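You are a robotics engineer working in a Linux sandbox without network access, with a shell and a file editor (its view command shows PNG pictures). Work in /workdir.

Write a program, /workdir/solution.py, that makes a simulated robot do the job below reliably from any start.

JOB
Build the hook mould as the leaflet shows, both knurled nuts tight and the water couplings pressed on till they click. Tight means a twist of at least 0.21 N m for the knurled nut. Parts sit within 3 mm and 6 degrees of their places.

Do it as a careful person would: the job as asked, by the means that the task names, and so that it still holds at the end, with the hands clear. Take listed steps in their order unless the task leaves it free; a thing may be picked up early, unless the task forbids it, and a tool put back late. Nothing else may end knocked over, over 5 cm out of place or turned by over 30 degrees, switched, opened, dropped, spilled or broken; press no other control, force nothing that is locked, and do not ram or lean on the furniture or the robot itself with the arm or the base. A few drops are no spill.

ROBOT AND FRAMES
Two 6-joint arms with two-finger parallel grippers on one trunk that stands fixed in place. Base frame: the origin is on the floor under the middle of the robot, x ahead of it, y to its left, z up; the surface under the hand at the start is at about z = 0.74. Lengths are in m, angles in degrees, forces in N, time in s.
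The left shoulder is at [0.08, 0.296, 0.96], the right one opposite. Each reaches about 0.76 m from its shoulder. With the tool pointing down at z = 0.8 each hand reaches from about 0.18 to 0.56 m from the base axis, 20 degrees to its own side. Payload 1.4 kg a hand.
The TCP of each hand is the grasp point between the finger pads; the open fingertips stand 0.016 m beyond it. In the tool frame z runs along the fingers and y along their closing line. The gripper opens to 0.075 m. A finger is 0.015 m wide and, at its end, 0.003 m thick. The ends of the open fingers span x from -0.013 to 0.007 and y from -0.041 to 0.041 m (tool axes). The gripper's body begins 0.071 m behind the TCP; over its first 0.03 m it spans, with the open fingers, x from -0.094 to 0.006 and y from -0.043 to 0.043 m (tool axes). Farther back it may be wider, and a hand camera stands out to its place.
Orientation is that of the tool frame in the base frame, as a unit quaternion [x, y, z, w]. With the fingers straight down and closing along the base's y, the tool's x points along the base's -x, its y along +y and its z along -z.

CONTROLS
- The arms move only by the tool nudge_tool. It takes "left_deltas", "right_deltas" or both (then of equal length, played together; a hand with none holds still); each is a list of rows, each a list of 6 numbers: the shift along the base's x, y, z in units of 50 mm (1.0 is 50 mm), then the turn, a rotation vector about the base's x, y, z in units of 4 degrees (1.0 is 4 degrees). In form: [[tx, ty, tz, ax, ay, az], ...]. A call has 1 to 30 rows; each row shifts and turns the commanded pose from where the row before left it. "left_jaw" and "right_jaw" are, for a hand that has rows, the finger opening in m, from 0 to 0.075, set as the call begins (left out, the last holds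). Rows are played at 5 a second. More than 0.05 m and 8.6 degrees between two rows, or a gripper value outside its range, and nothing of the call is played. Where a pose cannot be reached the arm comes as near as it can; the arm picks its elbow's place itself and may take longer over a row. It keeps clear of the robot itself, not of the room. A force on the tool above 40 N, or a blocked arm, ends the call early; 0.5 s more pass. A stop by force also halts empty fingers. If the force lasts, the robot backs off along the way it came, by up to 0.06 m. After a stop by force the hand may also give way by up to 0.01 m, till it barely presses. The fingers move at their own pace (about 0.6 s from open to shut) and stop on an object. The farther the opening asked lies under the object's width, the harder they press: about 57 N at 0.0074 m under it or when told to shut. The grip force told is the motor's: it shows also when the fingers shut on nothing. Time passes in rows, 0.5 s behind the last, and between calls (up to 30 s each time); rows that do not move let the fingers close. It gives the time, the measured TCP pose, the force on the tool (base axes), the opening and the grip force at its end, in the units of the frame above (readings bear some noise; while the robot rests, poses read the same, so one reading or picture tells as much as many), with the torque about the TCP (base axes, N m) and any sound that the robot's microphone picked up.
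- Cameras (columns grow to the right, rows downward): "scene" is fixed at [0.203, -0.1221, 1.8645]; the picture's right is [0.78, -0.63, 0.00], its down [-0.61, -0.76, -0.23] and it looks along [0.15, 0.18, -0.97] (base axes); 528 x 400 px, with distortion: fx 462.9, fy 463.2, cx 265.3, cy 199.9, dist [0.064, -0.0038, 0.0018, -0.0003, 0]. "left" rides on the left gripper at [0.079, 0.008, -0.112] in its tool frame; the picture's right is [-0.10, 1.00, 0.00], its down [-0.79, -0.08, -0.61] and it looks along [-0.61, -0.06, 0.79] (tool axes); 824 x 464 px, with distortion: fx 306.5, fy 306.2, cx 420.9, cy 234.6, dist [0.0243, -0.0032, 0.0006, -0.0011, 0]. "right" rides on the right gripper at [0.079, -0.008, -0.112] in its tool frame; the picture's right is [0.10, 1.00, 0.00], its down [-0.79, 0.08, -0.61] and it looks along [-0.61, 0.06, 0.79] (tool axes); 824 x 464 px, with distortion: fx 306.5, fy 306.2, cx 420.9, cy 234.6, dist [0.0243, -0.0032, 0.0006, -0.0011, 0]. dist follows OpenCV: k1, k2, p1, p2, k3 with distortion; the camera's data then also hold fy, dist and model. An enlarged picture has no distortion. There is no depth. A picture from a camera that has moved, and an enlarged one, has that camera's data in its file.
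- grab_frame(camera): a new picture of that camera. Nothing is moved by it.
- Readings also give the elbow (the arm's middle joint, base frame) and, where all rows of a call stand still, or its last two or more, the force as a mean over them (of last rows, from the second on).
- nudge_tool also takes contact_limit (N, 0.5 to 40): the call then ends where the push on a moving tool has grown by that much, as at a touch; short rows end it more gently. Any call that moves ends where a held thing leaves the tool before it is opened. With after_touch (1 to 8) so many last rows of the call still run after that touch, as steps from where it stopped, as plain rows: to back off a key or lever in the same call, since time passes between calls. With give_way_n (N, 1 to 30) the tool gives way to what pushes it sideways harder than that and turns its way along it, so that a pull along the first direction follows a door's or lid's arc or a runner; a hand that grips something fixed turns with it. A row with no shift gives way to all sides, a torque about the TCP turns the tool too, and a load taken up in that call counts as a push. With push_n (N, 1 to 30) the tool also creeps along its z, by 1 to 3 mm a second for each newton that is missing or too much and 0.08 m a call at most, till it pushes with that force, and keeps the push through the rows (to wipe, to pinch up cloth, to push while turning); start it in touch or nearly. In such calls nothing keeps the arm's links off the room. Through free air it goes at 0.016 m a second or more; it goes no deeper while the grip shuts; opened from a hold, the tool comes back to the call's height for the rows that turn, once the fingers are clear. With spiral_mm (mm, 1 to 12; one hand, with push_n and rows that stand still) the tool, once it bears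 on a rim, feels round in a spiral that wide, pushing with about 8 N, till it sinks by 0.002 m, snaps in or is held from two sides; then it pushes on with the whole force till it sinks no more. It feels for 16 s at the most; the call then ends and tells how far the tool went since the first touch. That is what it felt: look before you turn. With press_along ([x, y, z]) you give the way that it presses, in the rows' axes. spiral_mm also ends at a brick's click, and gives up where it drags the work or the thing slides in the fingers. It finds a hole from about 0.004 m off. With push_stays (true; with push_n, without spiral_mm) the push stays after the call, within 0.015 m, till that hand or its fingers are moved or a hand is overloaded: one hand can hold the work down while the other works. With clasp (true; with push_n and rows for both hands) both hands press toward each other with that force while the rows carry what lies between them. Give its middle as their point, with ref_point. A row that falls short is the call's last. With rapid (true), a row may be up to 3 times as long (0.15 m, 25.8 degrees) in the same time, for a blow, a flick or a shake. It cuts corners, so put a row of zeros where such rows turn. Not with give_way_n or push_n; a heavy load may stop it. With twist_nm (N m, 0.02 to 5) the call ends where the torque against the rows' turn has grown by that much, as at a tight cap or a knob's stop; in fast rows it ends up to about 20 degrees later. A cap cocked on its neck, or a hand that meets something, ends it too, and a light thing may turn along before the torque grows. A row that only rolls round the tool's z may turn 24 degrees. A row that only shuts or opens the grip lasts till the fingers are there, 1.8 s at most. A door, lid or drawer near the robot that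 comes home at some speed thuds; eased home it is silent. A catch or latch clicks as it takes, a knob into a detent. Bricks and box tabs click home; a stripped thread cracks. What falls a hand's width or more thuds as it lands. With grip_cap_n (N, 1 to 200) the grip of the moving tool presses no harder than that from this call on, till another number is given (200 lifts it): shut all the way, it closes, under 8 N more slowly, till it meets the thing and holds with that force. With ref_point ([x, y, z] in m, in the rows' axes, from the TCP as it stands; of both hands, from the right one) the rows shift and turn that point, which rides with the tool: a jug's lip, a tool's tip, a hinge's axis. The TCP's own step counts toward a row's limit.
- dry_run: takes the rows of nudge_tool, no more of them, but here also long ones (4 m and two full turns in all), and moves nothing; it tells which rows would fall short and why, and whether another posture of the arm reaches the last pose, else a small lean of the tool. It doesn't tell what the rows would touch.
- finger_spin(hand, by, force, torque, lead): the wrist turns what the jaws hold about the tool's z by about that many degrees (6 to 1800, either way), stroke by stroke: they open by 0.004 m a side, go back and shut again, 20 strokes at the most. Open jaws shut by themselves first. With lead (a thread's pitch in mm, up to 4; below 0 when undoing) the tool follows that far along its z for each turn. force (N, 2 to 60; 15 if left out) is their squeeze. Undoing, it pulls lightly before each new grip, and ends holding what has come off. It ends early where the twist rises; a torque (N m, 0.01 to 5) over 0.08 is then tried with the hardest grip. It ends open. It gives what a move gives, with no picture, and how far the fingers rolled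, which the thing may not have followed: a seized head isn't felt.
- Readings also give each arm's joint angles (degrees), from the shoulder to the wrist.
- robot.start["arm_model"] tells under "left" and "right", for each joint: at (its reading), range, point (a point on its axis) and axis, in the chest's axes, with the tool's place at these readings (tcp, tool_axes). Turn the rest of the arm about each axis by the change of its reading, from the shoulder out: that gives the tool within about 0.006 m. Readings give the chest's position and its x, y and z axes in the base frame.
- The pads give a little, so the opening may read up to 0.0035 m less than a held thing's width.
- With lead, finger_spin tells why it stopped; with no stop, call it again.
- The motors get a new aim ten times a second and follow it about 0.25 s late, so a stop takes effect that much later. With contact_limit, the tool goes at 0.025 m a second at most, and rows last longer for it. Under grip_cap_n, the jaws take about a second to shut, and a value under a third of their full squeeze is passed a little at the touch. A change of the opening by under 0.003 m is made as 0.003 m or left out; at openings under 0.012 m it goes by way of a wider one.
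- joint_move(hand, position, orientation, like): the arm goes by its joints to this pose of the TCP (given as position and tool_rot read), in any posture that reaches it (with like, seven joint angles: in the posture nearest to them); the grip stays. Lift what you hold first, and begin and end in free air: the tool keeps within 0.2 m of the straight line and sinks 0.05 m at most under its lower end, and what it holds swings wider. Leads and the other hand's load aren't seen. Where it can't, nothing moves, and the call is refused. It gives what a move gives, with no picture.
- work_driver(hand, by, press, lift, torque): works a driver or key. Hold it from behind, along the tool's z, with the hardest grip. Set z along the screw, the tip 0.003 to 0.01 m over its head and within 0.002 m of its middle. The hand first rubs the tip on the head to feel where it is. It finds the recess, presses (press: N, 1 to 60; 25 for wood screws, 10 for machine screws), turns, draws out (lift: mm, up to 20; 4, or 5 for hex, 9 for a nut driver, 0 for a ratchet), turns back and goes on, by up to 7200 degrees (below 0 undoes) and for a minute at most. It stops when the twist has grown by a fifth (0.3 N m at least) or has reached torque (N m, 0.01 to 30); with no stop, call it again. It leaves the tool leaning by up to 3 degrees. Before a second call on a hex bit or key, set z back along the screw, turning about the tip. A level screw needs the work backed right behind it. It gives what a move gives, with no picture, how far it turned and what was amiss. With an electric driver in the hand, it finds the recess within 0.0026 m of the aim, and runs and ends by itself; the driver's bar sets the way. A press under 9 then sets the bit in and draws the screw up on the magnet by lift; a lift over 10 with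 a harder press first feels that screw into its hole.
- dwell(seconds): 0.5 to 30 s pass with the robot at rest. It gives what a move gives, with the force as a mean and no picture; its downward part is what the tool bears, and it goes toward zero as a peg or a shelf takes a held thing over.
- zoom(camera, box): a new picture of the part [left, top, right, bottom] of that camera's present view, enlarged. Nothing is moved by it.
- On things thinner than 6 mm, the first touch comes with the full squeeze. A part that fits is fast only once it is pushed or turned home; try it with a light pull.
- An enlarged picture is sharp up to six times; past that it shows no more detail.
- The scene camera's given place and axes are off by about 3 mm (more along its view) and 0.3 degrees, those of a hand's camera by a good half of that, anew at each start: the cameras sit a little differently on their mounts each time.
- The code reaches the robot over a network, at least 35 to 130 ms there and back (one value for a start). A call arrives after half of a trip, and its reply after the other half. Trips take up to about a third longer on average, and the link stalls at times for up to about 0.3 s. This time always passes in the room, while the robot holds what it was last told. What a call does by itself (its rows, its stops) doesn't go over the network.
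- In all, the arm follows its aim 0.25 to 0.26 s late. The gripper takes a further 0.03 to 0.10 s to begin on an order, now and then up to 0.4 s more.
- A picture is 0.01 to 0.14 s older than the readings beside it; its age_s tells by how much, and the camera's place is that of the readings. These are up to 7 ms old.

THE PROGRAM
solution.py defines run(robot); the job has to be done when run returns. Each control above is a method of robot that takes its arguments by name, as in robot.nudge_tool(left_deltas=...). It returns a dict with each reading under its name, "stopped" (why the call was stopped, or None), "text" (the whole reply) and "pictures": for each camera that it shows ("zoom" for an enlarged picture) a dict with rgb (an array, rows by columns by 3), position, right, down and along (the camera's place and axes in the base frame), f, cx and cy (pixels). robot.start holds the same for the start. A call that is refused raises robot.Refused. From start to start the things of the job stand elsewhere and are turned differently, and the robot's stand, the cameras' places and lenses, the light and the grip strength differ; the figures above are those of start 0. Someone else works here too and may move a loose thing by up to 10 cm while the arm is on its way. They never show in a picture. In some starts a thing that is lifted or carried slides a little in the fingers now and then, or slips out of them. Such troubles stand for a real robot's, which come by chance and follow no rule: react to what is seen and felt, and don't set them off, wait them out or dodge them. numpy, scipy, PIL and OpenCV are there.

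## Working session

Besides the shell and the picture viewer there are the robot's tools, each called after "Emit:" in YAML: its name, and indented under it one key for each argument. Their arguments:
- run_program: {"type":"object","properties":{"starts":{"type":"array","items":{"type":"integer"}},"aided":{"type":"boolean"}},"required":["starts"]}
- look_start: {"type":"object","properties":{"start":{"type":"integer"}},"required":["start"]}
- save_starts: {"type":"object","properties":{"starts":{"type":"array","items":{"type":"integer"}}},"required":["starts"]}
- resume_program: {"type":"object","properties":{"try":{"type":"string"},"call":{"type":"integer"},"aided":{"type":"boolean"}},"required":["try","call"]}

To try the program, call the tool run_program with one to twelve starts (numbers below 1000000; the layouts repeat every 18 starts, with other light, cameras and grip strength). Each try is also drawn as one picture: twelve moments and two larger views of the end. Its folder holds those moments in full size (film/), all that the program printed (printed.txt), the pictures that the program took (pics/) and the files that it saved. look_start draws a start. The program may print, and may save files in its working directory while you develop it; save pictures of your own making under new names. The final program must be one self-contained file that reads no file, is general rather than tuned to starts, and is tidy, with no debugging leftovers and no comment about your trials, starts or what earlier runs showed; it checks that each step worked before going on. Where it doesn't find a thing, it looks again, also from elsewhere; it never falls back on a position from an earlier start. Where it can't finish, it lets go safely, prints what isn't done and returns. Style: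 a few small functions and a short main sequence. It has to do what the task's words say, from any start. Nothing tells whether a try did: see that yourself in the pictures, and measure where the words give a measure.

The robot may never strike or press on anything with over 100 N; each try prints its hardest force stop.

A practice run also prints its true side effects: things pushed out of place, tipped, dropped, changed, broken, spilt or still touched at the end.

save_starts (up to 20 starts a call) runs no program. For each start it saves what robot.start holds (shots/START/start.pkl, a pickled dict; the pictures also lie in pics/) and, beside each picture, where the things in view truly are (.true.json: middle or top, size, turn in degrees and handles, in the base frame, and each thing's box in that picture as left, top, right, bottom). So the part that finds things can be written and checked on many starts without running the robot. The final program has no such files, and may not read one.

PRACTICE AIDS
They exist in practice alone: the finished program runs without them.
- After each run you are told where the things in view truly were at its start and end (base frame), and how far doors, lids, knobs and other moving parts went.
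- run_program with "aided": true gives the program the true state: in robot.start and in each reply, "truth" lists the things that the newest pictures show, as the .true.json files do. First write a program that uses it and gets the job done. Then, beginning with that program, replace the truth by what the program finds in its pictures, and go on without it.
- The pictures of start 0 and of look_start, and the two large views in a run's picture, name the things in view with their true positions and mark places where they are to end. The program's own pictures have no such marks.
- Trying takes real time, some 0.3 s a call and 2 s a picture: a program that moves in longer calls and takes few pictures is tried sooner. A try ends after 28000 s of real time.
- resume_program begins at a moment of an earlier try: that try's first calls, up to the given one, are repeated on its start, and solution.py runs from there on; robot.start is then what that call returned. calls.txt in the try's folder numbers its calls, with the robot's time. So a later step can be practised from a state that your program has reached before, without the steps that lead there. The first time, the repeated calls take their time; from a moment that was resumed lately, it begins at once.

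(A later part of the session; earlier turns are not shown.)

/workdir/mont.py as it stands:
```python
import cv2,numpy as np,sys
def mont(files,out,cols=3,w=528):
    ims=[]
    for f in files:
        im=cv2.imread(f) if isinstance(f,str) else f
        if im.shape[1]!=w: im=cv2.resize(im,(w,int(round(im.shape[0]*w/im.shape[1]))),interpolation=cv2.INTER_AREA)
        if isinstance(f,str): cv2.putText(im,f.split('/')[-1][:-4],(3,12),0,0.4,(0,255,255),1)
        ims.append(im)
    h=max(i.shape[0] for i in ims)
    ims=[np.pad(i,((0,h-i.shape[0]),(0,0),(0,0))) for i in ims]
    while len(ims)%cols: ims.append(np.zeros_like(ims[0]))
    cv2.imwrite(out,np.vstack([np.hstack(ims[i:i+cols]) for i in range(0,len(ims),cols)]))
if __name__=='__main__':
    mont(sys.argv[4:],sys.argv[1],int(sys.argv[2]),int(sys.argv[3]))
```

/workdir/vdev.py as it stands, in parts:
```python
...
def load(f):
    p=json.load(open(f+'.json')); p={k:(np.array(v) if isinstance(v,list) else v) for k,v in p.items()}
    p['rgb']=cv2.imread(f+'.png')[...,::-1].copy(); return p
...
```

```bash
cd /workdir && cat harness.py vdev.py ed.py lg.py st.py sh.py t_plan.py t_stroke.py
```

```text
from vdev import *
import vdev
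class Counted:
    def __init__(s,robot): s.robot,s.n,s.start,s.Refused,s.time,s.truth=robot,0,robot.start,robot.Refused,0,[]
    def __getattr__(s,name):
        def call(**k):
            r=getattr(s.robot,name)(**k);s.n+=1
            s.time=r.get('time_s',s.time)
            if r.get('truth') is not None and name=='grab_frame': s.truth=r['truth']
            if 'heard' in r['text']: log('keys',[k for k in r if not k.startswith(('left','right'))],r.get('heard'))
            if r.get('stopped') or 'short' in r['text'] or 'heard' in r['text'] or name not in('nudge_tool','grab_frame'): log('  !',name,r.get('stopped'),brief(r['text']))
            return r
        return call
def brief(t): return ' | '.join(l for l in t.split('\n') if not l.startswith(('left_','right_','chest','time_s','stop','left joints','right joints')))[:300]
def fmt(x): return f'{x:.2f}' if isinstance(x,float) else '('+' '.join(f'{v:.1f}' for v in x)+')' if isinstance(x,(tuple,np.ndarray)) else str(x)
def log(*a): print(R.n,*map(fmt,a),file=LOG,flush=True)
def true_pose(w,b):
    T=R.truth['things'] if isinstance(R.truth,dict) else R.truth
    if not T: return ''
    base=[t for t in T if t['name']=='mould base'];B=getattr(w,'tb',None)
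    if base: B=w.tb=flat(base[0]['centre'][0]*1e3,base[0]['centre'][1]*1e3,TABLE,base[0]['yaw'])
    if B is None: return ''
    G=min((w.base.pose@flat(0,0,0,a)@inv(B) for a in (0,180)),key=lambda G:abs(heading(G)))
    c=apply(b.pose,(0,0,{'cover plate':22,'ejector plate':55,'bush':30}.get(b.kind,b.shape.high[2])/2));L=[(apply(G,np.array(t['centre'])*1e3)-c,t) for t in T if NAMES.get(t['name'])==b.kind]
    if not L: return ''
    d,t=min(L,key=lambda x:norm(x[0]));return 'true'+fmt(np.r_[d,(t['yaw']+heading(G)-heading(b.pose)+90)%180-90 if TURNS[b.kind] else 0,t['tilt']-lean(b.pose)])
def seen(w,view,bodies,res,share):
    b=view.arm.held or getattr(w,'focus',None);a=view.arm
    log('  look',a.name[0],f'{share:.2f}/{sum(res.seen.values()):.0f}','hand',to_twist(inv(a.model.tool(view.q))@view.hand.pose),*([b.kind,f'{res.share[b]:.2f}/{res.seen[b]:.0f}',true_pose(w,b)] if b in bodies else []),*[f'{x.kind}:{res.share[x]:.2f}' for x in bodies if res.share[x]<0.45 and res.seen[x]>10])
    VIEWS.append(dict(n=R.n,arm=a.name,q=view.q,gap=a.gap,mount=a.mount,hand=view.hand.pose,held=a.held and bodies.index(a.held),bodies=[(x.kind,x.pose,x.stance) for x in bodies],file=getattr(view,'file',None)))
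    cv2.imwrite(f'ov/{R.n:04d}.jpg',draw(view,bodies,[view.hand],2))
def mark(w,k):
    save_world(w,f'w_{R.n}.pkl');log('MARK',k,f't={R.time:.0f} cpu={time.process_time():.0f}')
def plan(w,m):
    w.focus=m.body;H=m.body.pose@m.grasp
    log('PLAN',m.arm.name,m.body.kind,m.body.pose[:2,3],'cost',float(m.cost),'w',m.width,'tilt',round(180-lean(H)),'to',m.goal[:2,3],f'stage {lean(m.body.stance):.0f}>{lean(m.stance):.0f}' if m.stance is not None else '', 'tilt',round(180-lean(m.goal@m.grasp)))
def call(a):
    FT.append((R.n,a.name,a.aim.copy(),a.q.copy(),a.reply[a.name+'_ft_force'],a.reply[a.name+'_moment'],a.held and a.held.kind))
    if np.abs(a.aim-a.q).max()>5: log('  lag',a.aim-a.q,a.q)
FT=[];VIEWS=[]
_look=Arm.look
def look(a,*k):
    v=_look(a,*k);v.file=max(glob.glob('pics/*.png'),key=lambda f:int(os.path.basename(f).split('_')[0]));return v
Arm.look=look
def go(robot,main=None):
    global R,LOG
    R=Counted(robot);LOG=open('log.txt','w');os.makedirs('ov',exist_ok=True)
    vdev.NOTE,vdev.SEEN,vdev.MARK,vdev.PLAN,vdev.CALL=log,seen,mark,plan,call
    vdev.print=lambda *a:(log('PRINT',*a),print(R.n,*a))
    try:
        if robot.start.get('time_s',1)>0:
            f=open('/workdir/tmp/resume.txt').read().strip()
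            R.n=int(f[:-4].split('_')[-1]);log('resume',f);w=load_world('/workdir/'+f,R)
            (main or vdev.assemble)(w)
        else: vdev.run(R)
    finally: pickle.dump(FT,open('ft.pkl','wb'));pickle.dump(VIEWS,open('views.pkl','wb'));log('END cpu',time.process_time())
import os
os.environ['OMP_NUM_THREADS']=os.environ['OPENBLAS_NUM_THREADS']='1'
import sys,json,pickle,glob,time,copy
STOP=None
def FOUND(*a): pass
def SEEN(*a): pass
def CALL(*a): pass
def NOTE(*a): pass
def MARK(*a): pass
def PLAN(*a): pass
for _f in sorted(glob.glob('/workdir/src/*.py')): exec(compile(open(_f).read(),_f,'exec'))
from mont import mont
np.set_printoptions(precision=2,suppress=True,linewidth=200)
NAMES={'water coupling':'coupling','mould base':'base','spacer block':'spacer','return spring':'spring','ejector plate':'ejector plate','pocket plate':'pocket plate','cavity insert':'insert','runner bar':'runner bar','cover plate':'cover plate','sprue bush':'bush','locating ring':'ring','knurled nut':'nut'}
def truth(i):
    return [Body(NAMES[t['name']],flat(t['centre'][0]*1e3,t['centre'][1]*1e3,TABLE,t['yaw'])) for t in json.load(open(f'/workdir/shots/{i%18}/pics/000_scene.true.json'))['things']]
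def load(f):
    p=json.load(open(f+'.json')); p={k:(np.array(v) if isinstance(v,list) else v) for k,v in p.items()}
    p['rgb']=cv2.imread(f+'.png')[...,::-1].copy(); return p
def draw(view,bodies,others=(),s=2,box=None):
    im=cv2.resize(view.rgb[...,::-1],None,fx=s,fy=s,interpolation=cv2.INTER_CUBIC)
    e=Edges(view,bodies,Solids([*bodies,*others]))
    if len(e.uv):
        sure=e.search(2).match(0.8)[2]
        for u,k in zip(e.uv,sure): cv2.circle(im,tuple(np.round(((u+.5)*s-.5)*8).astype(int)),8 if s>1 else 5,(0,255,0) if k>0.5 else (255,0,255),-1,cv2.LINE_AA,3)
    if box is not None: im=im[box[1]*s:box[3]*s,box[0]*s:box[2]*s]
    return im
PAL=np.array([(120,90,60),(200,200,200),(0,200,255),(0,0,255),(255,0,0),(0,0,0)],np.uint8)
def survey_log(d):
    L=pickle.load(open(d+'/log.pkl','rb'));F=sorted(glob.glob(d+'/pics/*t.png'))[2:]
    for l,f in zip(L,F): l['pic']['rgb']=cv2.imread(f)[...,::-1].copy()
    return L
def fake_arm(name):
    a=Arm.__new__(Arm);a.name=name;a.side=1 if name=='left' else -1;a.model=Kinematics(a.side);a.mount=from_twist(MOUNTS[name]);a.held=a.grip=None;return a
def survey_views(d):
    arms={n:fake_arm(n) for n in ('left','right')};V=[]
    for a in arms.values():
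        a.q=parking(a);a.gap=74.9;a.find_mount(View(load(d+'/pics/000_'+a.name),a))
    for l in survey_log(d):
        a=arms[l['hand']];a.q=l['q'];a.gap=l['gap'];V.append(View(l['pic'],a))
    return arms,V
import io
class _P(pickle.Pickler):
    def persistent_id(self,o):
        if isinstance(o,Shape): return next((k for k,v in SHAPES.items() if v is o),'hand')
        if type(o).__name__ in('Counted','Robot'): return 'robot'
        if isinstance(o,dict) and 'stopped' in o: return 'reply'
        if isinstance(o,np.ndarray) and o.shape==(4,4):
            for i,s in enumerate(STEPS):
                for j,p in enumerate(s[2]):
                    if p is o: return f'place {i} {j}'
def save_world(w,f): _P(open(f,'wb')).dump(w)
def load_world(f,robot=None):
    u=pickle.Unpickler(open(f,'rb'))
    u.persistent_load=lambda k: robot if k=='robot' else (robot and robot.start) if k=='reply' else STEPS[int(k.split()[1])][2][int(k.split()[2])] if k.startswith('place') else SHAPES.get(k)
    w=u.load()
    w.__dict__.setdefault('fallen',set());w.__dict__.setdefault('lost_at',{})
    for b in w.loose:
        s=min(STANCES[b.kind],key=lambda s:np.abs(s-b.stance)[:3,:3].max());b.stance=s
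    for a in w.arms: a.fit_share=0.6
    for b,s in w.built.items(): b.sigma=min(b.sigma,0.2);s.__dict__.setdefault('lift',0)
    return w
def sub(f,a,b):
    f='/workdir/src/'+[x for x in __import__('os').listdir('/workdir/src') if x[0]==f][0] if len(f)==1 else f
    s=open(f).read();assert s.count(a)==1,(f,s.count(a),a);open(f,'w').write(s.replace(a,b))
def cut(f,a,b,new):
    f='/workdir/src/'+[x for x in __import__('os').listdir('/workdir/src') if x[0]==f][0] if len(f)==1 else f
    s=open(f).read();i=s.index(a);j=s.index(b,i+1) if b else len(s);open(f,'w').write(s[:i]+new+s[j:])
import sys,glob,re
# lg.py run [from [to]] [-v]: condensed log
a=[x for x in sys.argv[1:] if x[0]!='-'];d=sorted(glob.glob(f'runs/*{a[0]}'))[-1];lo,hi=(list(map(int,a[1:]))+[0,99999][len(a)-1:])
prev=None
for l in open(d+'/log.txt'):
    n=int(l.split()[0]) if l.split()[0].isdigit() else lo
    if not lo<=n<=hi: continue
    if '-v' not in sys.argv:
        if re.match(r'\d+ +(lower|lined|lag|feel|press)',l): continue
        m=re.match(r'\d+ +look . ([\d.]+)/\d+ hand \([^)]*\)(?: [a-z ]+ ([\d.]+)/)?',l)
        if m and float(m[1])>0.55 and float(m[2] or 1)>0.55 and '-l' not in sys.argv: continue
    print(re.sub(' +',' ',l.rstrip())[:230])
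import sys,glob,re
# st.py run: one block per start
for d in sorted(glob.glob(f'runs/{sys.argv[1]}_*'),key=lambda d:int(d.split('start')[1])):
    L=open(d+'/log.txt').read().split('\n');marks=[l for l in L if ' MARK ' in l];s=int(d.split('start')[1])
    print('==',d[5:],'L%d'%(s%18),marks[-1] if marks else '',L[-2][:40],'rubs',sum(' rub ' in l for l in L),'short',sum('short by' in l for l in L),'stage',sum('stage' in l for l in L));kind=''
    n=0
    for l in L:
        if ' MARK ' in l: kind=l.split('MARK ')[1].split(' t=')[0]
        m=re.match(r'\d+ +seated (\S+) (\S+)',l);e=re.match(r'\d+ +ended (\S+)',l)
        if 'PRINT' in l or (m and (m[1]=='None' or float(m[1])<0.45 or float(m[2])>2.5)) or (e and float(e[1])>3.5):
            n+=1
            if n<=int((sys.argv+[8])[2]): print('  ',kind,'|',re.sub(' +',' ',l).replace('PRINT ','').replace('; the commanded pose is now the measured one','').replace(' (the readings are from after the stop)','')[:130])
import sys,glob,pickle,cv2
from mont import mont
# sh.py run n1 n2 .. [-r raw] [-f full] : overlays of the looks nearest to these calls
a=[x for x in sys.argv[1:] if x[0]!='-'];d=sorted(glob.glob(f'runs/*{a[0]}'))[-1];V=pickle.load(open(d+'/views.pkl','rb'));ims=[]
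for n in a[1:]:
    v=min(V,key=lambda v:abs(v['n']-int(n.rstrip('r'))))
    im=cv2.resize(cv2.imread(d+'/'+v['file']),None,fx=2,fy=2,interpolation=cv2.INTER_CUBIC) if n[-1]=='r' or '-r' in sys.argv else cv2.imread(f"{d}/ov/{v['n']:04d}.jpg")
    im=im if '-f' in sys.argv else im[120:680,440:1240].copy();cv2.putText(im,str(v['n']),(8,28),0,1,(0,255,255),2);ims.append(im)
mont(ims,'tmp/z.png',2 if len(ims)<5 else 3,750 if len(ims)<5 else 560)
from vdev import *
for i in map(int,sys.argv[1:]):
    w=load_world(f'tmp/world{i}.pkl');t=time.time();out=[]
    for step in STEPS:
        for _ in range(12):
            seats=open_seats(w,*step)
            if not seats or not any(b.kind==step[0] for b in w.loose): break
            m,seat=choose(w,seats);b=m.body
            out.append(f"{b.kind[:3]}{m.arm.name[0].upper()}{m.cost:.0f}/{round(180-lean(b.pose@m.grasp))}"+('' if m.stance is None else 'D>' if m.drags else '>')+('h' if 'plate' in b.kind and m.width not in(50,56) else ''))
            if not np.isfinite(m.cost): m.stance=None;out[-1]+=str(b.pose[:2,3].round())
            b.pose=m.goal
            if m.stance is None: w.loose.remove(b);w.built[b]=seat
            else: b.stance=m.stance
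    print(i,f'{time.time()-t:.0f}s',*out)
from vdev import *
arms=[fake_arm(n) for n in ('left','right')]
for a in arms: a.q=parking(a)
for L in range(18):
    base=[b for b in truth(L) if b.kind=='base'][0]
    out=[]
    for k in (-1,1):
        place=base.pose@flat(k*POST,0,88)
        res=[]
        for a in arms:
            for tilt in (-30,-20,-10,0,10,20,30):
                R=turn(1,180-tilt);h=3.5+6*np.abs(R[2]).sum()
                hands=np.array([place@flat(0,0,h,y)@pose(R=R)@inv(PAD) for y in range(0,-720,-8)])
                ok=np.isfinite(strain(a,hands,0))&(margin(a.model.roughly(hands))>6)
                n=max(map(len,''.join('01'[int(o)] for o in ok).split('0')))
                res.append((min(n*8-8,200)-2.5*abs(tilt),a.name[0],tilt,n*8-8))
        out.append((place[:2,3].round(),sorted(res)[::-1][0][1:]))
    print(L,out)
```

```bash
cd /workdir && python lg.py 033_start0 1156 1300 -l | cut -c1-200 | head -70; grep -h keys runs/033_*/log.txt | head -5
```

```text
1156 look r 0.64/466 hand (-0.4 -0.7 -1.1 0.0 -0.1 -0.2) ring 0.61/71 true(-0.7 0.5 0.2 0.0 -0.5) spacer:0.41
1156 seated 0.61 0.46 (-0.4 0.0 -0.4 0.0 -2.2 0.0)
1156 MARK coupling t=1886 cpu=83
1156 PLAN left coupling (478.0 270.7) cost 6.21 w 17.00 tilt 55 to (450.5 273.9) stage 90>0 tilt 35
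1159 look l 0.68/513 hand (-0.3 1.0 -0.9 -0.2 -0.2 0.2) coupling 0.75/70 true(-3.8 0.2 0.5 0.0 0.0)
1163 look l 0.67/310 hand (0.6 -1.4 0.0 0.1 0.0 -0.0) coupling 0.76/71 true(-6.7 0.4 0.5 0.0 0.0)
1168 look l 0.73/381 hand (-0.1 0.3 -0.2 -0.2 0.1 0.4) coupling 0.73/72 true(-32.0 5.0 0.5 0.0 0.0)
1171 look l 0.60/410 hand (-0.4 -1.3 0.2 0.2 -0.3 -0.1) coupling 0.59/56 true(-2.2 -1.1 29.3 0.0 -1.4)
1180 look l 0.60/436 hand (-0.9 -1.0 0.5 0.1 -0.2 -0.3) coupling 0.10/43 true(31.1 -42.3 -8.0 0.0 90.0) coupling:0.10
1180 MARK coupling t=1923 cpu=88
1180 PLAN left coupling (451.5 276.9) cost -0.00 w 17 tilt 0 to (408.3 156.2) tilt 0
1182 look l 0.59/246 hand (-1.1 0.3 -0.1 -0.0 -0.1 -0.3) coupling 0.10/51 true(31.1 -42.3 -8.0 0.0 90.0) coupling:0.10
1182 PRINT the coupling is not where it was
1185 MARK coupling t=1931 cpu=90
1185 PLAN left coupling (296.5 397.8) cost 50.45 w 17.00 tilt 10 to (477.6 44.6) stage 90>90 tilt 10
1187 look l 0.52/56 hand (0.1 0.2 0.2 -0.0 0.0 -0.0) coupling 0.71/56 true(182.2 -179.6 0.5 0.0 0.0)
1190 look l 0.53/66 hand (-0.1 0.1 0.1 -0.0 -0.0 -0.0) coupling 0.69/66 true(181.4 -178.5 0.5 0.0 0.0)
1193 look l 0.48/72 hand (-0.2 -0.2 0.2 0.0 -0.1 0.0) coupling 0.62/72 true(182.0 -178.8 0.5 0.0 0.0)
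1196 look l 0.57/274 hand (-0.4 0.7 0.9 0.1 -0.1 -0.1) coupling 0.53/29 true(-8.3 198.1 -26.9 0.0 0.5) bush:0.39
1205 look l 0.59/304 hand (-0.0 -0.5 0.7 0.1 -0.1 0.1) coupling 0.35/11 true(-14.7 192.6 0.5 0.0 0.0) base:0.33 bush:0.40 coupling:0.35
1205 MARK coupling t=1957 cpu=93
1205 PLAN left coupling (487.9 250.3) cost 50.36 w 17.00 tilt 10 to (482.2 110.2) stage 90>90 tilt 10
1207 look l 0.61/471 hand (-0.1 -0.7 0.4 0.2 -0.1 0.0) coupling 0.70/57 true(-0.8 0.4 0.5 0.0 0.0) spacer:0.32
1211 look l 0.55/276 hand (-0.9 -0.1 0.1 0.1 -0.0 0.2) coupling 0.61/66 true(0.2 0.1 0.5 0.0 0.0)
1220 look l 0.55/217 hand (-0.1 1.9 -0.1 -0.3 0.0 0.1) coupling 0.65/62 true(0.8 1.7 0.5 0.0 0.0) ejector plate:0.04
1226 look l 0.50/301 hand (0.5 0.1 0.2 -0.0 0.1 -0.2) coupling 0.65/61 true(-0.8 1.9 -0.2 0.0 -0.8) bush:0.22 coupling:0.35
1235 look l 0.54/349 hand (0.5 0.7 0.4 -0.0 0.1 -0.1) coupling 0.71/58 true(-1.9 0.8 0.5 0.0 0.0) bush:0.26 coupling:0.28
1235 MARK coupling t=1993 cpu=97
1235 PLAN left coupling (480.4 44.2) cost 49.89 w 17.00 tilt 20 to (477.7 29.4) stage 90>90 tilt 20
1237 look l 0.65/274 hand (-0.2 0.9 -0.1 0.1 -0.0 -0.1) coupling 0.11/7 true(-0.2 64.2 0.5 0.0 0.0)
1237 PRINT the coupling is not where it was
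1240 MARK coupling t=2001 cpu=100
1240 PLAN left coupling (482.9 113.1) cost 50.51 w 17.00 tilt 10 to (493.1 124.9) stage 90>90 tilt 10
1242 look l 0.65/340 hand (0.1 -1.5 -0.2 0.2 -0.0 0.2) coupling 0.70/55 true(-1.4 0.1 0.5 0.0 0.0)
1245 look l 0.59/221 hand (-0.6 -0.7 -0.1 0.1 -0.1 0.0) coupling 0.59/32 true(-1.8 0.6 0.5 0.0 0.0)
1249 look l 0.50/109 hand (-0.2 0.1 -0.0 -0.0 -0.0 0.0) coupling 0.00/0 true(-0.9 1.7 0.5 0.0 0.0) bush:0.19
1253 look l 0.59/524 hand (1.7 -1.0 0.1 0.3 0.3 -0.4) coupling 0.67/67 true(-0.4 2.1 -1.0 0.0 -1.3) spacer:0.17 bush:0.28
1263 look l 0.60/550 hand (1.8 -0.7 -0.1 0.2 0.3 -0.4) coupling 0.48/58 true(-1.5 -0.4 0.5 0.0 0.0) bush:0.30
1263 MARK coupling t=2027 cpu=103
1263 PLAN right coupling (495.5 122.5) cost 9.89 w 17.00 tilt 55 to (262.6 -157.7) stage 90>0 tilt 35
1266 look r 0.64/630 hand (0.5 0.6 1.7 -0.0 0.1 0.4) coupling 0.66/79 spring:0.43 bush:0.33
1268 look r 0.59/471 hand (-0.5 0.7 0.5 -0.0 0.1 -0.0) coupling 0.72/72 spacer:0.17 spring:0.33 spring:0.34
1273 look r 0.51/324 hand (0.5 0.4 0.6 0.2 0.3 0.1) coupling 0.43/68 base:0.40 spring:0.31 spring:0.30 coupling:0.43
1277 look r 0.66/260 hand (0.8 1.1 -1.4 -0.4 -0.0 -0.2) coupling 0.80/68 true(0.4 0.0 1.8 0.0 0.4)
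1285 look r 0.55/288 hand (-0.2 1.7 -1.5 -0.5 -0.1 0.2) coupling 0.18/53 true(-5.5 4.0 -1.0 0.0 0.0) coupling:0.18
1285 MARK coupling t=2063 cpu=106
1285 PLAN left coupling (262.3 -156.2) cost 0.22 w 17 tilt 0 to (408.8 156.2) tilt 0
1288 look l 0.47/84 hand (0.2 -0.2 -0.1 0.0 0.0 -0.0) coupling 0.49/51 true(-5.7 1.2 -1.0 0.0 0.0)
1288 PRINT the coupling is not where it was
1291 MARK coupling t=2078 cpu=107
1291 PLAN left coupling (262.5 -153.3) cost 0.20 w 17 tilt 0 to (408.8 156.2) tilt 0
1293 look l 0.44/83 hand (0.0 0.1 -0.2 -0.0 0.0 -0.0) coupling 0.47/51 true(-5.7 1.1 -1.0 0.0 -0.0)
1293 PRINT the coupling is not where it was
1296 MARK coupling t=2084 cpu=108
1299 look r 0.42/92 hand (-0.3 -0.4 -0.3 0.1 -0.1 0.0) base:0.43 ejector plate:0.20
220 keys ['stopped', 'text', 'time_s', 'chest position', 'chest axes', 'heard', 'stopped in row 7 (right hand)', 'truth', 'pictures'] thud
```

```bash
cd /workdir && cat t_body.py | head -60; ls tmp/*.pkl | head -30; ls runs | tail -12; du -sh runs
```

```text
from vdev import *
import re
D=pickle.load(open('runs/034_start3/dry.pkl','rb'))
H=np.vstack(hand_shape(60).corners)
free=[];hit=[]
for name,Q,t in D:
    sh=pose((60,300*(1 if name=='left' else -1),960));s=1 if name=='left' else -1
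    m=re.search(r'\(row (\d+): ([^;]*)',t)
    n=int(m.group(1))-3 if m else len(Q)
    if n<0: continue
    for i,q in enumerate(Q[:n+1]):
        F=[sh@f for f in chain(q)];P=apply(F[-1],H)*(1,s,1)
        rec=(P,F[4][:3,3]*(1,s,1),q)
        if i<n: free.append(rec)
        elif 'body' in m.group(2): hit.append(rec)
        else: print(m.group(2),q.round())
print(len(free),len(hit))
def pen(P,p):
    # rounded box about the trunk: front x0, half width y0, radius r
    x0,y0,r=p
    d=np.c_[P[:,0]-(x0-r),np.abs(P[:,1])-(y0-r)]
    return (norm(np.maximum(d,0))+np.minimum(d.max(1),0)-r).min()
for P,w,q in sorted(hit,key=lambda h:h[0][h[0][:,0].argmin(),1])[::3]:
    k=P[:,0].argmin();print(P[k].round(),H[k],w.round(),q.round())
import itertools
best=[]
for p in itertools.product(range(90,170,5),range(120,260,10),(0,40,80)):
    a=np.array([pen(h[0],p) for h in hit]);best.append((np.std(a)+abs(a.mean())*.2,p,a.mean(),a.max(),a.min()))
print(sorted(best)[:4])
print('envelope')
S=hand_shape(60).skin[::3]
def skin(rec,s=None):
    return rec[0]
P=np.vstack([f[0] for f in free])
ys=np.arange(-200,420,40)
print('z\\y ',ys+20)
for z in range(740,1160,25):
    m=(P[:,2]>=z)&(P[:,2]<z+25)
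    print(z,np.array([P[m&(P[:,1]>=y)&(P[:,1]<y+40),0].min(initial=999) for y in ys]).astype(int))
def gap(P,p):
    xa,za,xb,yb,rs=p
    a=np.maximum(P[:,0]-xa,P[:,2]-za);b=np.maximum(P[:,0]-xb,np.abs(P[:,1])-yb);c=np.maximum(np.hypot(P[:,0]-60,P[:,1]-300)-rs,P[:,2]-1050)
    return np.minimum(np.minimum(a,b),c).min()
best=[]
FP=[f[0] for f in free if f[0][:,0].min()<200]
for p in itertools.product((160,168,175),(890,910,930,950),(110,130,150),(60,100,140),(90,110)):
    a=np.array([gap(h[0],p) for h in hit]);b=np.array([gap(f,p) for f in FP[::3]]);best.append(((a>0).sum()*8+(b<0).sum(),p,(a>0).sum(),(b<0).sum()))
print(sorted(best)[:6])
p=sorted(best)[0][1]
for P,w,q in hit:
    if gap(P,p)>0: k=P[:,0].argmin();print(round(gap(P,p)),P[k].round(),H[k],w.round(),q.round())
tmp/cal.pkl
tmp/sets.pkl
tmp/world0.pkl
tmp/world1.pkl
tmp/world10.pkl
tmp/world11.pkl
tmp/world12.pkl
tmp/world13.pkl
tmp/world14.pkl
tmp/world15.pkl
tmp/world16.pkl
tmp/world17.pkl
tmp/world2.pkl
tmp/world3.pkl
tmp/world4.pkl
tmp/world5.pkl
tmp/world6.pkl
tmp/world7.pkl
tmp/world8.pkl
tmp/world9.pkl
025_start4
025_start6
026_start0
027_start0
028_start0
029_start0
030_start0
031_start4
032_start4
033_start0
033_start4
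034_start3
2.1G	runs
```

```bash
cd /workdir && grep -h "short" runs/02[3-9]*/log.txt runs/03*/log.txt | cut -c1-330 | awk 'NR%6==1' | head -14; grep -h "  ! " runs/025*/log.txt runs/033*/log.txt | grep -v short | cut -c1-260 | head -20
```

```text
312   ! nudge_tool None left hand out of reach, approached as far as the arm can: row 1 (row 1: the arm would meet the robot's body; short by 0.003 m and 0.0 degrees) | left joints allow a turn about the tool's z of: [0.0, -70.0]
585   ! nudge_tool None right hand out of reach, approached as far as the arm can: row 1 (row 1: the arm would meet the robot's body; short by 0.011 m and 2.0 degrees)
591   ! nudge_tool None right hand out of reach, approached as far as the arm can: row 1 (row 1: joint 4 at its end (1 is at the shoulder); short by 0.01 m and 1.0 degrees)
599   ! nudge_tool None right hand out of reach, approached as far as the arm can: row 11 (row 11: joint 4 at its end (1 is at the shoulder); short by 0.016 m and 1.0 degrees)
226   ! nudge_tool None left hand out of reach, approached as far as the arm can: row 12 (row 12: the arm would meet the robot's body; short by 0.005 m and 7.0 degrees)
426   ! nudge_tool None right hand out of reach, approached as far as the arm can: row 2 (row 2: the arm would meet the robot's body; short by 0.008 m and 8.0 degrees)
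441   ! nudge_tool None right hand out of reach, approached as far as the arm can: row 7 (row 7: joint 4 at its end (1 is at the shoulder); short by 0.012 m and 7.0 degrees)
450   ! nudge_tool None right hand out of reach, approached as far as the arm can: row 3 (row 3: the arm would meet the other arm; short by 0.006 m and 4.0 degrees)
476   ! nudge_tool None right hand out of reach, approached as far as the arm can: row 1 (row 1: the arm would meet the other arm; short by 0.008 m and 5.0 degrees)
484   ! nudge_tool None right hand out of reach, approached as far as the arm can: row 1 (row 1: the arm would meet the robot's body; short by 0.011 m and 1.0 degrees)
492   ! nudge_tool None right hand out of reach, approached as far as the arm can: row 1 (row 1: the arm would meet the other arm; short by 0.011 m and 5.0 degrees) | the right forearm leant on something, up to 7 N
498   ! nudge_tool None right hand out of reach, approached as far as the arm can: row 8 (row 8: the arm would meet the other arm; short by 0.003 m and 2.0 degrees) | the right forearm leant on something, up to 9 N
507   ! nudge_tool None right hand out of reach, approached as far as the arm can: row 1 (row 1: the arm would meet the robot's body; short by 0.005 m and 3.0 degrees) | the right forearm leant on something, up to 15 N
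515   ! nudge_tool None right hand out of reach, approached as far as the arm can: row 1 (row 1: joint 4 at its end (1 is at the shoulder); short by 0.013 m and 3.0 degrees)
266   ! nudge_tool stopped in row 13 (right hand): the arm was blocked (hand on something outside); the commanded pose is now the measured one 
216   ! nudge_tool stopped in row 5 (left hand): the held thing left the tool; the commanded pose is now the measured one 
217   ! nudge_tool stopped in row 1 (left hand): the held thing left the tool; the commanded pose is now the measured one 
208   ! nudge_tool stopped in row 15 (right hand): the arm was blocked (arm near the robot's body); the commanded pose is now the measured one 
405   ! nudge_tool stopped in row 2 (left hand): the held thing left the tool; the commanded pose is now the measured one 
775   ! nudge_tool stopped in row 15 (right hand): the arm was blocked (hand on something outside); the commanded pose is now the measured one the right forearm leant on something, up to 14 N
288   ! nudge_tool stopped in row 1 (left hand): the arm was blocked (hand on something outside); the commanded pose is now the measured one 
299   ! nudge_tool stopped in row 15 (left hand): the arm was blocked (hand on something outside); the commanded pose is now the measured one 
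220   ! nudge_tool stopped in row 7 (right hand): the held thing left the tool; the commanded pose is now the measured one heard: thud
637   ! nudge_tool stopped in row 4 (left hand): the held thing left the tool; the commanded pose is now the measured one 
1444   ! nudge_tool stopped in row 18 (left hand): the force on the tool passed its limit at 49 N (the readings are from after the stop); the commanded pose is now the measured one 
1016   ! nudge_tool stopped in row 2 (left hand): the held thing left the tool; the commanded pose is now the measured one 
```

```bash
cd /workdir && grep -E "stroke|wrench|  ! " runs/033_start4/log.txt | tail -42 | cut -c1-170; echo; grep -E "stroke|wrench" runs/033_start0/log.txt | tail -48 | cut -c1-170
```

```text
944 stroke 5 0 gap 28.00 (0.1 -0.3 0.4 -0.2 1.1 3.7) (0.2 0.0 0.6)
945    wrench -5.28 (-0.4 -1.1 1.7 -0.9 1.0 2.9) 0.29
946    wrench -6.33 (-0.3 -0.7 1.0 -0.3 1.0 2.8) 0.30
947    wrench -7.61 (-0.3 -0.8 1.1 -0.3 1.0 2.6) 0.32
948    wrench -8.65 (-0.3 -0.5 0.5 0.1 1.1 2.9) 0.35
949    wrench -9.71 (-0.3 -0.6 0.7 -0.1 1.1 2.9) 0.35
958 stroke 6 0 gap 28.60 (-0.1 -0.1 0.1 -0.5 0.7 3.8) (0.1 -0.0 0.7)
959    wrench -5.12 (-0.3 0.2 -0.7 0.7 0.7 2.9) 0.36
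960    wrench -6.04 (-0.3 0.3 -0.9 0.8 0.8 3.0) 0.30
961    wrench -6.87 (-0.3 0.3 -0.8 0.7 0.8 3.1) 0.37
962    wrench -7.69 (-0.3 0.5 -1.2 1.1 0.8 3.1) 0.40
963    wrench -8.57 (-0.3 -0.1 -0.1 0.2 0.9 3.1) 0.42
974 stroke 0 1.23 gap 28.60 (0.2 0.0 0.0 -0.3 0.4 0.4) (0.1 -0.4 0.1)
975 stroke 0 1.23 gap 28.60 (-0.1 0.2 -0.3 0.1 0.1 0.2) (0.1 0.1 0.1)
976 stroke 0 1.23 gap 28.60 (-0.0 0.2 -0.3 0.1 -0.2 0.5) (-0.1 0.2 0.1)
977 stroke 0 1.23 gap 28.60 (-0.1 -0.0 0.0 -0.1 -0.4 0.5) (0.1 -0.1 0.1)
978 stroke 0 1.23 gap 28.60 (-0.1 -0.1 0.0 -0.1 -0.3 0.6) (0.1 -0.0 0.1)
979 stroke 0 1.23 gap 28.60 (-0.1 -0.2 0.1 -0.1 -0.3 0.4) (-0.1 -0.1 0.1)
980 stroke 0 1.23 gap 28.60 (-0.1 0.1 -0.2 0.3 -0.4 0.6) (-0.1 -0.0 0.1)
981 stroke 0 1.23 gap 28.60 (-0.1 -0.9 1.7 -1.1 -0.6 0.6) (0.0 -0.1 0.1)
982 stroke 0 1.23 gap 28.60 (-0.1 -0.6 1.2 -0.6 -0.4 0.8) (0.0 0.1 0.1)
983 stroke 0 1.23 gap 28.60 (-0.1 -0.5 1.0 -0.6 -0.5 0.8) (0.0 -0.1 0.1)
984 stroke 0 1.23 gap 28.60 (0.0 -0.2 0.6 -0.3 -0.4 0.8) (-0.1 0.0 0.1)
985 stroke 0 1.23 gap 28.30 (0.0 -0.4 0.9 -0.5 -0.5 0.7) (-0.0 0.4 0.1)
992 stroke 1 0.81 gap 28.80 (0.1 0.4 -0.9 0.6 0.3 1.1) (-0.1 0.0 0.1)
993 stroke 1 0.81 gap 28.80 (-0.0 0.3 -0.6 0.4 0.1 0.8) (0.1 0.0 0.1)
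994 stroke 1 0.81 gap 28.80 (-0.3 -0.0 -0.3 0.1 -0.2 1.1) (0.1 0.1 0.1)
995 stroke 1 0.81 gap 28.80 (-0.3 0.2 -0.8 0.5 -0.4 1.3) (0.2 0.2 0.1)
996 stroke 1 0.81 gap 28.80 (-0.1 0.3 -0.9 0.5 -0.4 1.4) (0.1 0.1 0.1)
997 stroke 1 0.81 gap 28.80 (-0.1 0.0 -0.5 0.4 -0.2 1.3) (-0.2 -0.2 0.1)
998 stroke 1 0.81 gap 28.80 (-0.3 0.0 -0.2 0.4 -0.6 1.4) (0.2 0.1 0.2)
999 stroke 1 0.81 gap 28.80 (-0.3 0.6 -1.2 1.3 -0.6 1.4) (0.1 0.2 0.1)
1000 stroke 1 0.81 gap 28.80 (-0.4 -0.6 0.8 -0.2 -0.6 1.5) (0.2 -0.3 0.1)
1001 stroke 1 0.81 gap 28.80 (-0.4 0.1 -0.3 0.6 -0.8 1.4) (0.2 -0.4 0.1)
1002 stroke 1 0.81 gap 28.80 (-0.3 -0.3 0.5 0.1 -1.0 1.6) (0.0 -0.3 0.2)
1003 stroke 1 0.81 gap 28.80 (-0.4 -0.5 0.9 -0.3 -1.1 1.5) (0.1 0.4 0.2)
1011 stroke 2 0.13 gap 28.30 (0.0 0.0 -0.3 -0.1 0.4 1.2) (-0.2 -0.6 0.2)
1012 stroke 2 0.13 gap 28.30 (-0.1 0.1 -0.3 0.0 0.2 1.6) (0.1 0.1 0.2)
1013 stroke 2 0.13 gap 28.30 (-0.1 0.1 -0.5 0.3 0.4 1.6) (-0.2 -0.4 0.2)
1014 stroke 2 0.13 gap 28.30 (-0.2 -0.2 -0.1 -0.0 0.1 2.3) (0.2 -0.2 0.3)
1015 stroke 2 0.13 gap 28.00 (-0.2 -0.2 0.3 0.6 0.6 2.0) (0.1 -0.0 0.2)
1016   ! nudge_tool stopped in row 2 (left hand): the held thing left the tool; the commanded pose is now the measured one 

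959    wrench -8.09 (-0.3 0.3 -0.3 0.2 -0.1 3.4) 0.34
965 stroke 4 0 gap 28.10 (0.0 0.8 -1.1 0.2 0.3 4.4) (-0.0 0.3 0.5)
966    wrench -4.09 (-0.3 0.1 -0.0 -0.1 0.2 3.7) 0.35
967    wrench -4.66 (-0.3 0.2 -0.2 0.1 0.2 3.6) 0.36
968    wrench -5.31 (-0.3 0.3 -0.3 0.2 0.3 3.5) 0.32
969    wrench -5.96 (-0.3 0.3 -0.3 0.3 0.3 3.5) 0.35
970    wrench -6.53 (-0.3 0.4 -0.4 0.3 0.3 3.6) 0.39
979 stroke 0 1.10 gap 28.10 (0.1 0.1 0.0 -0.2 0.3 0.7) (0.3 -0.3 0.1)
980 stroke 0 1.10 gap 28.10 (0.0 0.4 -0.4 0.3 0.1 1.1) (-0.2 0.4 0.1)
981 stroke 0 1.10 gap 28.10 (-0.1 0.2 -0.1 0.1 -0.3 1.2) (-0.2 0.2 0.1)
982 stroke 0 1.10 gap 28.10 (-0.1 0.4 -0.7 0.6 -0.3 0.8) (0.1 0.0 0.1)
983 stroke 0 1.10 gap 28.10 (-0.1 0.4 -0.6 0.7 -0.4 1.2) (0.1 0.2 0.1)
984 stroke 0 1.10 gap 28.10 (-0.2 0.2 -0.2 0.4 -0.5 1.2) (-0.1 0.2 0.1)
985 stroke 0 1.10 gap 28.10 (-0.2 0.3 -0.2 0.5 -0.7 1.0) (0.0 0.1 0.1)
986 stroke 0 1.10 gap 28.10 (-0.2 0.0 0.3 0.2 -0.9 0.9) (0.2 0.1 0.1)
987 stroke 0 1.10 gap 28.10 (-0.1 -0.6 1.3 -0.7 -0.9 1.2) (0.2 -0.0 0.1)
988 stroke 0 1.10 gap 28.10 (-0.3 -0.2 0.7 -0.3 -1.1 1.0) (0.0 0.2 0.1)
989 stroke 0 1.10 gap 28.10 (-0.1 -0.9 1.9 -1.3 -1.0 1.7) (0.5 -0.3 0.1)
990 stroke 0 1.10 gap 28.10 (-0.1 -0.3 0.9 -0.7 -1.2 1.1) (-0.0 0.2 0.1)
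1000 stroke 1 0.26 gap 28.80 (-0.1 0.3 -0.5 0.4 -0.2 0.7) (0.0 -0.1 0.1)
1001 stroke 1 0.26 gap 28.80 (-0.1 0.2 -0.4 0.2 -0.3 0.5) (0.1 -0.2 0.1)
1002 stroke 1 0.26 gap 28.80 (-0.2 0.4 -0.7 0.4 -0.6 0.6) (-0.2 0.4 0.1)
1003 stroke 1 0.26 gap 28.80 (-0.1 0.3 -0.6 0.1 -0.5 1.1) (-0.1 0.2 0.1)
1004 stroke 1 0.26 gap 28.60 (-0.1 0.6 -1.0 0.5 -0.5 1.1) (-0.0 0.3 0.1)
1005 stroke 1 0.26 gap 28.60 (-0.1 0.2 -0.5 0.0 -0.4 0.6) (0.0 -0.1 0.1)
1006 stroke 1 0.26 gap 28.60 (-0.3 0.3 -0.7 0.2 -0.3 0.7) (0.1 -0.1 0.1)
1007 stroke 1 0.26 gap 28.60 (-0.4 -0.3 0.4 -0.7 -0.5 1.1) (0.3 0.2 0.1)
1008 stroke 1 0.26 gap 28.60 (-0.3 -0.7 1.1 -1.1 -0.4 1.4) (0.4 -0.0 0.1)
1009 stroke 1 0.26 gap 28.60 (-0.2 -0.8 1.4 -1.2 -0.2 1.2) (0.4 -0.1 0.1)
1010 stroke 1 0.26 gap 28.60 (-0.3 -0.3 0.6 -0.6 -0.4 0.9) (0.1 0.0 0.1)
1011 stroke 1 0.26 gap 28.60 (-0.3 -0.6 1.1 -0.9 -0.4 1.1) (-0.1 0.1 0.2)
1019 stroke 2 0 gap 28.80 (0.1 0.1 -0.4 0.3 -0.1 1.0) (0.2 -0.2 0.1)
1020 stroke 2 0 gap 28.80 (0.0 0.2 -0.6 0.4 -0.3 1.1) (0.1 -0.2 0.1)
1021 stroke 2 0 gap 28.80 (-0.0 0.5 -1.0 0.7 -0.4 1.9) (-0.1 0.4 0.2)
1022 stroke 2 0 gap 28.80 (-0.0 0.2 -0.5 0.2 -0.4 1.8) (-0.1 0.3 0.3)
1023 stroke 2 0 gap 28.10 (-0.3 -0.1 -0.2 -0.0 -0.5 2.0) (0.1 0.0 0.3)
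1024 stroke 2 0 gap 28.80 (-0.5 0.1 -0.2 0.3 -0.7 3.8) (-0.1 0.2 0.6)
1025    wrench -3.78 (-0.4 -0.2 0.2 0.1 -0.8 3.9) 0.56
1026    wrench -3.83 (-0.4 -0.2 0.2 0.2 -0.8 3.9) 0.58
1027    wrench -3.93 (-0.4 -0.2 0.2 0.2 -0.8 3.9) 0.58
1028    wrench -4.09 (-0.4 -0.2 0.2 0.2 -0.8 3.8) 0.53
1029    wrench -4.96 (-0.3 0.1 -0.3 0.6 -0.5 3.3) 0.53
1038 stroke 0 0 gap 28.10 (-0.2 0.3 -0.6 0.2 0.1 3.3) (0.1 0.2 0.6)
1039    wrench -5.12 (-0.3 -0.1 -0.0 0.1 0.1 3.5) 0.40
1040    wrench -5.45 (-0.3 -0.1 -0.2 0.2 0.1 3.8) 0.44
1041    wrench -5.77 (-0.3 -0.1 -0.2 0.2 0.1 3.8) 0.45
1042    wrench -6.19 (-0.3 0.1 -0.4 0.5 0.1 3.7) 0.52
1043    wrench -6.51 (-0.3 0.0 -0.3 0.3 0.2 3.8) 0.48
```

```bash
cd /workdir && for f in $(grep -l "left the tool" runs/0[2-3]*/log.txt); do echo "== $f"; grep -B4 -m2 "! nudge.*left the tool" $f | grep -v "^--" | cut -c1-150; done 2>/dev/null | head -90
```

```text
== runs/023_start0/log.txt
536 PLAN left runner bar (296.1 181.5) cost 0.62 w 48 tilt 10 to (414.1 100.5)  tilt 10
538   look l 0.69/824 hand (-0.0 -0.0 0.0 -0.0 0.1 0.1) runner bar 0.69/71 true(0.9 -0.4 0.2 -0.6 0.0)
541   look l 0.61/493 hand (0.6 0.3 0.2 -0.0 0.1 -0.0) runner bar 0.61/80 true(0.7 -0.5 0.2 -0.7 0.0)
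544   look l 0.63/457 hand (0.1 0.5 0.2 -0.1 0.1 -0.1) runner bar 0.60/83 true(0.5 -1.0 0.2 -0.8 0.0)
547   ! nudge_tool stopped in row 6 (left hand): the held thing left the tool; the commanded pose is now the measured one left joints allow a turn abo
== runs/024_start0/log.txt
795 PRINT the cover plate does not go in
796   lag (-0.3 8.7 -22.8 11.6 -0.7 -0.5) (45.6 62.4 29.7 76.4 -16.4 -44.5)
797   lag (-0.2 21.4 -48.6 24.5 -0.7 -0.4) (45.5 57.4 40.3 71.4 -16.4 -44.6)
798   lag (-0.3 45.4 -97.7 49.5 -0.7 -0.3) (45.7 46.1 63.6 59.3 -16.4 -44.6)
799   ! nudge_tool stopped in row 9 (right hand): the held thing left the tool; the commanded pose is now the measured one 
== runs/025_start1/log.txt
199   look l 0.76/1084 hand (-0.1 -0.7 -0.1 0.0 0.0 0.1) ejector plate 0.78/282 true(0.1 0.2 -0.5 0.1 0.0)
208   look l 0.76/990 hand (-0.8 -0.2 -0.5 0.1 -0.0 0.1) ejector plate 0.80/256 true(-1.0 -0.3 -0.5 0.2 0.0)
215    feel 0.80 [np.float64(0.77)] (-0.4 -0.0 0.1 0.3 0.1 1.0)
215   look l 0.33/1070 hand (-0.4 -0.5 0.3 -0.1 -0.2 0.2) ejector plate 0.77/253 true(-9.9 10.3 -15.2 0.8 -1.7) base:0.12 spacer:0.16 spacer:0.15 inse
216   ! nudge_tool stopped in row 5 (left hand): the held thing left the tool; the commanded pose is now the measured one 
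216 PRINT stopped in row 5 (left hand): the held thing left the tool; the commanded pose is now the measured one
217   ! nudge_tool stopped in row 1 (left hand): the held thing left the tool; the commanded pose is now the measured one 
== runs/025_start3/log.txt
400    press 13.33 (2.2 0.7)
401   lag (0.3 5.3 1.1 -3.8 3.5 0.8) (-51.7 44.7 79.7 53.9 -2.2 40.3)
401    press 20.00 (2.2 -3.0)
402    ended -0.18
405   ! nudge_tool stopped in row 2 (left hand): the held thing left the tool; the commanded pose is now the measured one 
== runs/029_start0/log.txt
779 stroke 10 2.08 0.78 gap 28.80 28.80 13.50 (-0.3 0.0 0.1 -0.2 -0.6 0.5) (-0.1 0.0 0.1) (1.0 -1.2)
783   look l 0.68/162 hand (0.2 -0.3 -0.1 0.1 0.0 0.1) nut 0.77/72 true(-0.6 -0.2 -1.4 0.0 -1.3)
785 stroke 11 1.44 0.77 gap 29.30 28.80 8.80 (0.1 0.7 -1.0 1.2 -0.8 0.7) (-0.0 0.1 0.1) (3.4 -1.6)
789   look l 0.65/158 hand (0.5 0.0 0.1 -0.0 -0.1 0.1) nut 0.76/71 true(-0.5 -0.2 -1.8 0.0 -1.4)
791   ! nudge_tool stopped in row 18 (left hand): the held thing left the tool; the commanded pose is now the measured one 
== runs/030_start0/log.txt
671 PLAN left nut (323.7 477.0) cost -0.00 w 29.40 tilt 0 to (405.9 204.4)  tilt 0
674   look l 0.41/110 hand (-0.0 0.2 0.1 -0.0 0.0 0.0) nut 0.37/58 true(-1.6 2.9 0.0 0.0 0.0) nut:0.37
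676   look l 0.66/133 hand (0.1 0.4 0.2 -0.1 0.1 0.0) nut 0.86/67 true(-2.3 -3.0 0.0 0.0 0.0)
679   look l 0.62/128 hand (0.1 -0.3 -0.2 0.0 0.1 0.0) nut 0.82/59 true(-2.9 -3.9 0.0 0.0 1.0)
682   ! nudge_tool stopped in row 22 (left hand): the held thing left the tool; the commanded pose is now the measured one heard: thud
1140 stroke 2 0.39 gap 29.30 8.30 (-0.1 -0.1 0.2 -0.4 0.7 1.5) (0.0 -0.1 -0.0) (3.4 0.7)
1144   look l 0.71/164 hand (0.5 -0.6 -0.1 0.2 -0.1 0.1) nut 0.82/71 true(-0.9 -0.2 0.4 0.0 -1.3)
1146 stroke 3 -0.41 gap 29.30 11.90 (-0.1 0.8 -0.9 0.6 -0.0 1.5) (0.1 0.1 0.1) (0.7 1.4)
1147 stroke 3 -0.41 gap 29.00 10.40 (-0.2 1.0 -0.9 1.2 0.6 1.7) (0.1 0.0 0.1) (3.6 1.6)
1148   ! nudge_tool stopped in row 4 (left hand): the held thing left the tool; the commanded pose is now the measured one 
== runs/033_start0/log.txt
212   look r 0.72/876 hand (0.7 -0.7 1.3 0.1 0.1 0.1) spring 0.70/29 true(1.2 0.8 0.5 0.0 0.0)
214   look r 0.69/843 hand (-1.1 -0.1 -0.2 0.1 0.0 0.2) spring 0.62/31 true(1.2 0.6 0.5 0.0 0.0) wooden block:0.40
217   look r 0.68/766 hand (0.3 0.1 -0.2 0.0 0.1 -0.0) spring 0.44/32 true(0.3 -0.4 0.5 0.0 0.0) spring:0.44
220 keys ['stopped', 'text', 'time_s', 'chest position', 'chest axes', 'heard', 'stopped in row 7 (right hand)', 'truth', 'pictures'] thud
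220   ! nudge_tool stopped in row 7 (right hand): the held thing left the tool; the commanded pose is now the measured one heard: thud
627 PLAN left nut (326.4 478.1) cost 0.08 w 29.40 tilt 0 to (406.2 204.1)  tilt 0
629   look l 0.63/111 hand (-0.0 0.0 0.1 -0.0 0.0 -0.0) nut 0.84/58 true(0.7 -0.7 0.0 0.0 0.0)
631   look l 0.66/140 hand (0.6 0.2 0.3 -0.1 0.0 0.1) nut 0.84/67 true(1.3 -1.7 0.0 0.0 0.0)
634   look l 0.64/133 hand (-0.2 -0.2 0.1 0.0 -0.0 -0.0) nut 0.84/57 true(1.4 -1.6 0.0 0.0 0.0)
637   ! nudge_tool stopped in row 4 (left hand): the held thing left the tool; the commanded pose is now the measured one 
== runs/033_start4/log.txt
1012 stroke 2 0.13 gap 28.30 (-0.1 0.1 -0.3 0.0 0.2 1.6) (0.1 0.1 0.2)
1013 stroke 2 0.13 gap 28.30 (-0.1 0.1 -0.5 0.3 0.4 1.6) (-0.2 -0.4 0.2)
1014 stroke 2 0.13 gap 28.30 (-0.2 -0.2 -0.1 -0.0 0.1 2.3) (0.2 -0.2 0.3)
1015 stroke 2 0.13 gap 28.00 (-0.2 -0.2 0.3 0.6 0.6 2.0) (0.1 -0.0 0.2)
1016   ! nudge_tool stopped in row 2 (left hand): the held thing left the tool; the commanded pose is now the measured one 
```

```bash
cd /workdir && python - <<'E'
import pickle,cv2,numpy as np
from mont import mont
d='runs/033_start0';V=pickle.load(open(d+'/views.pkl','rb'));ims=[]
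for n in (1163,1168,1211,1220,1277,1285):
    v=min(V,key=lambda v:abs(v['n']-n))
    im=cv2.imread(f"{d}/ov/{v['n']:04d}.jpg")[250:650,640:1080]
    ims.append(cv2.resize(im,None,fx=1.3,fy=1.3,interpolation=cv2.INTER_CUBIC))
mont(ims,'tmp/z.png',3,570)
E
```

```text
(no output)
```

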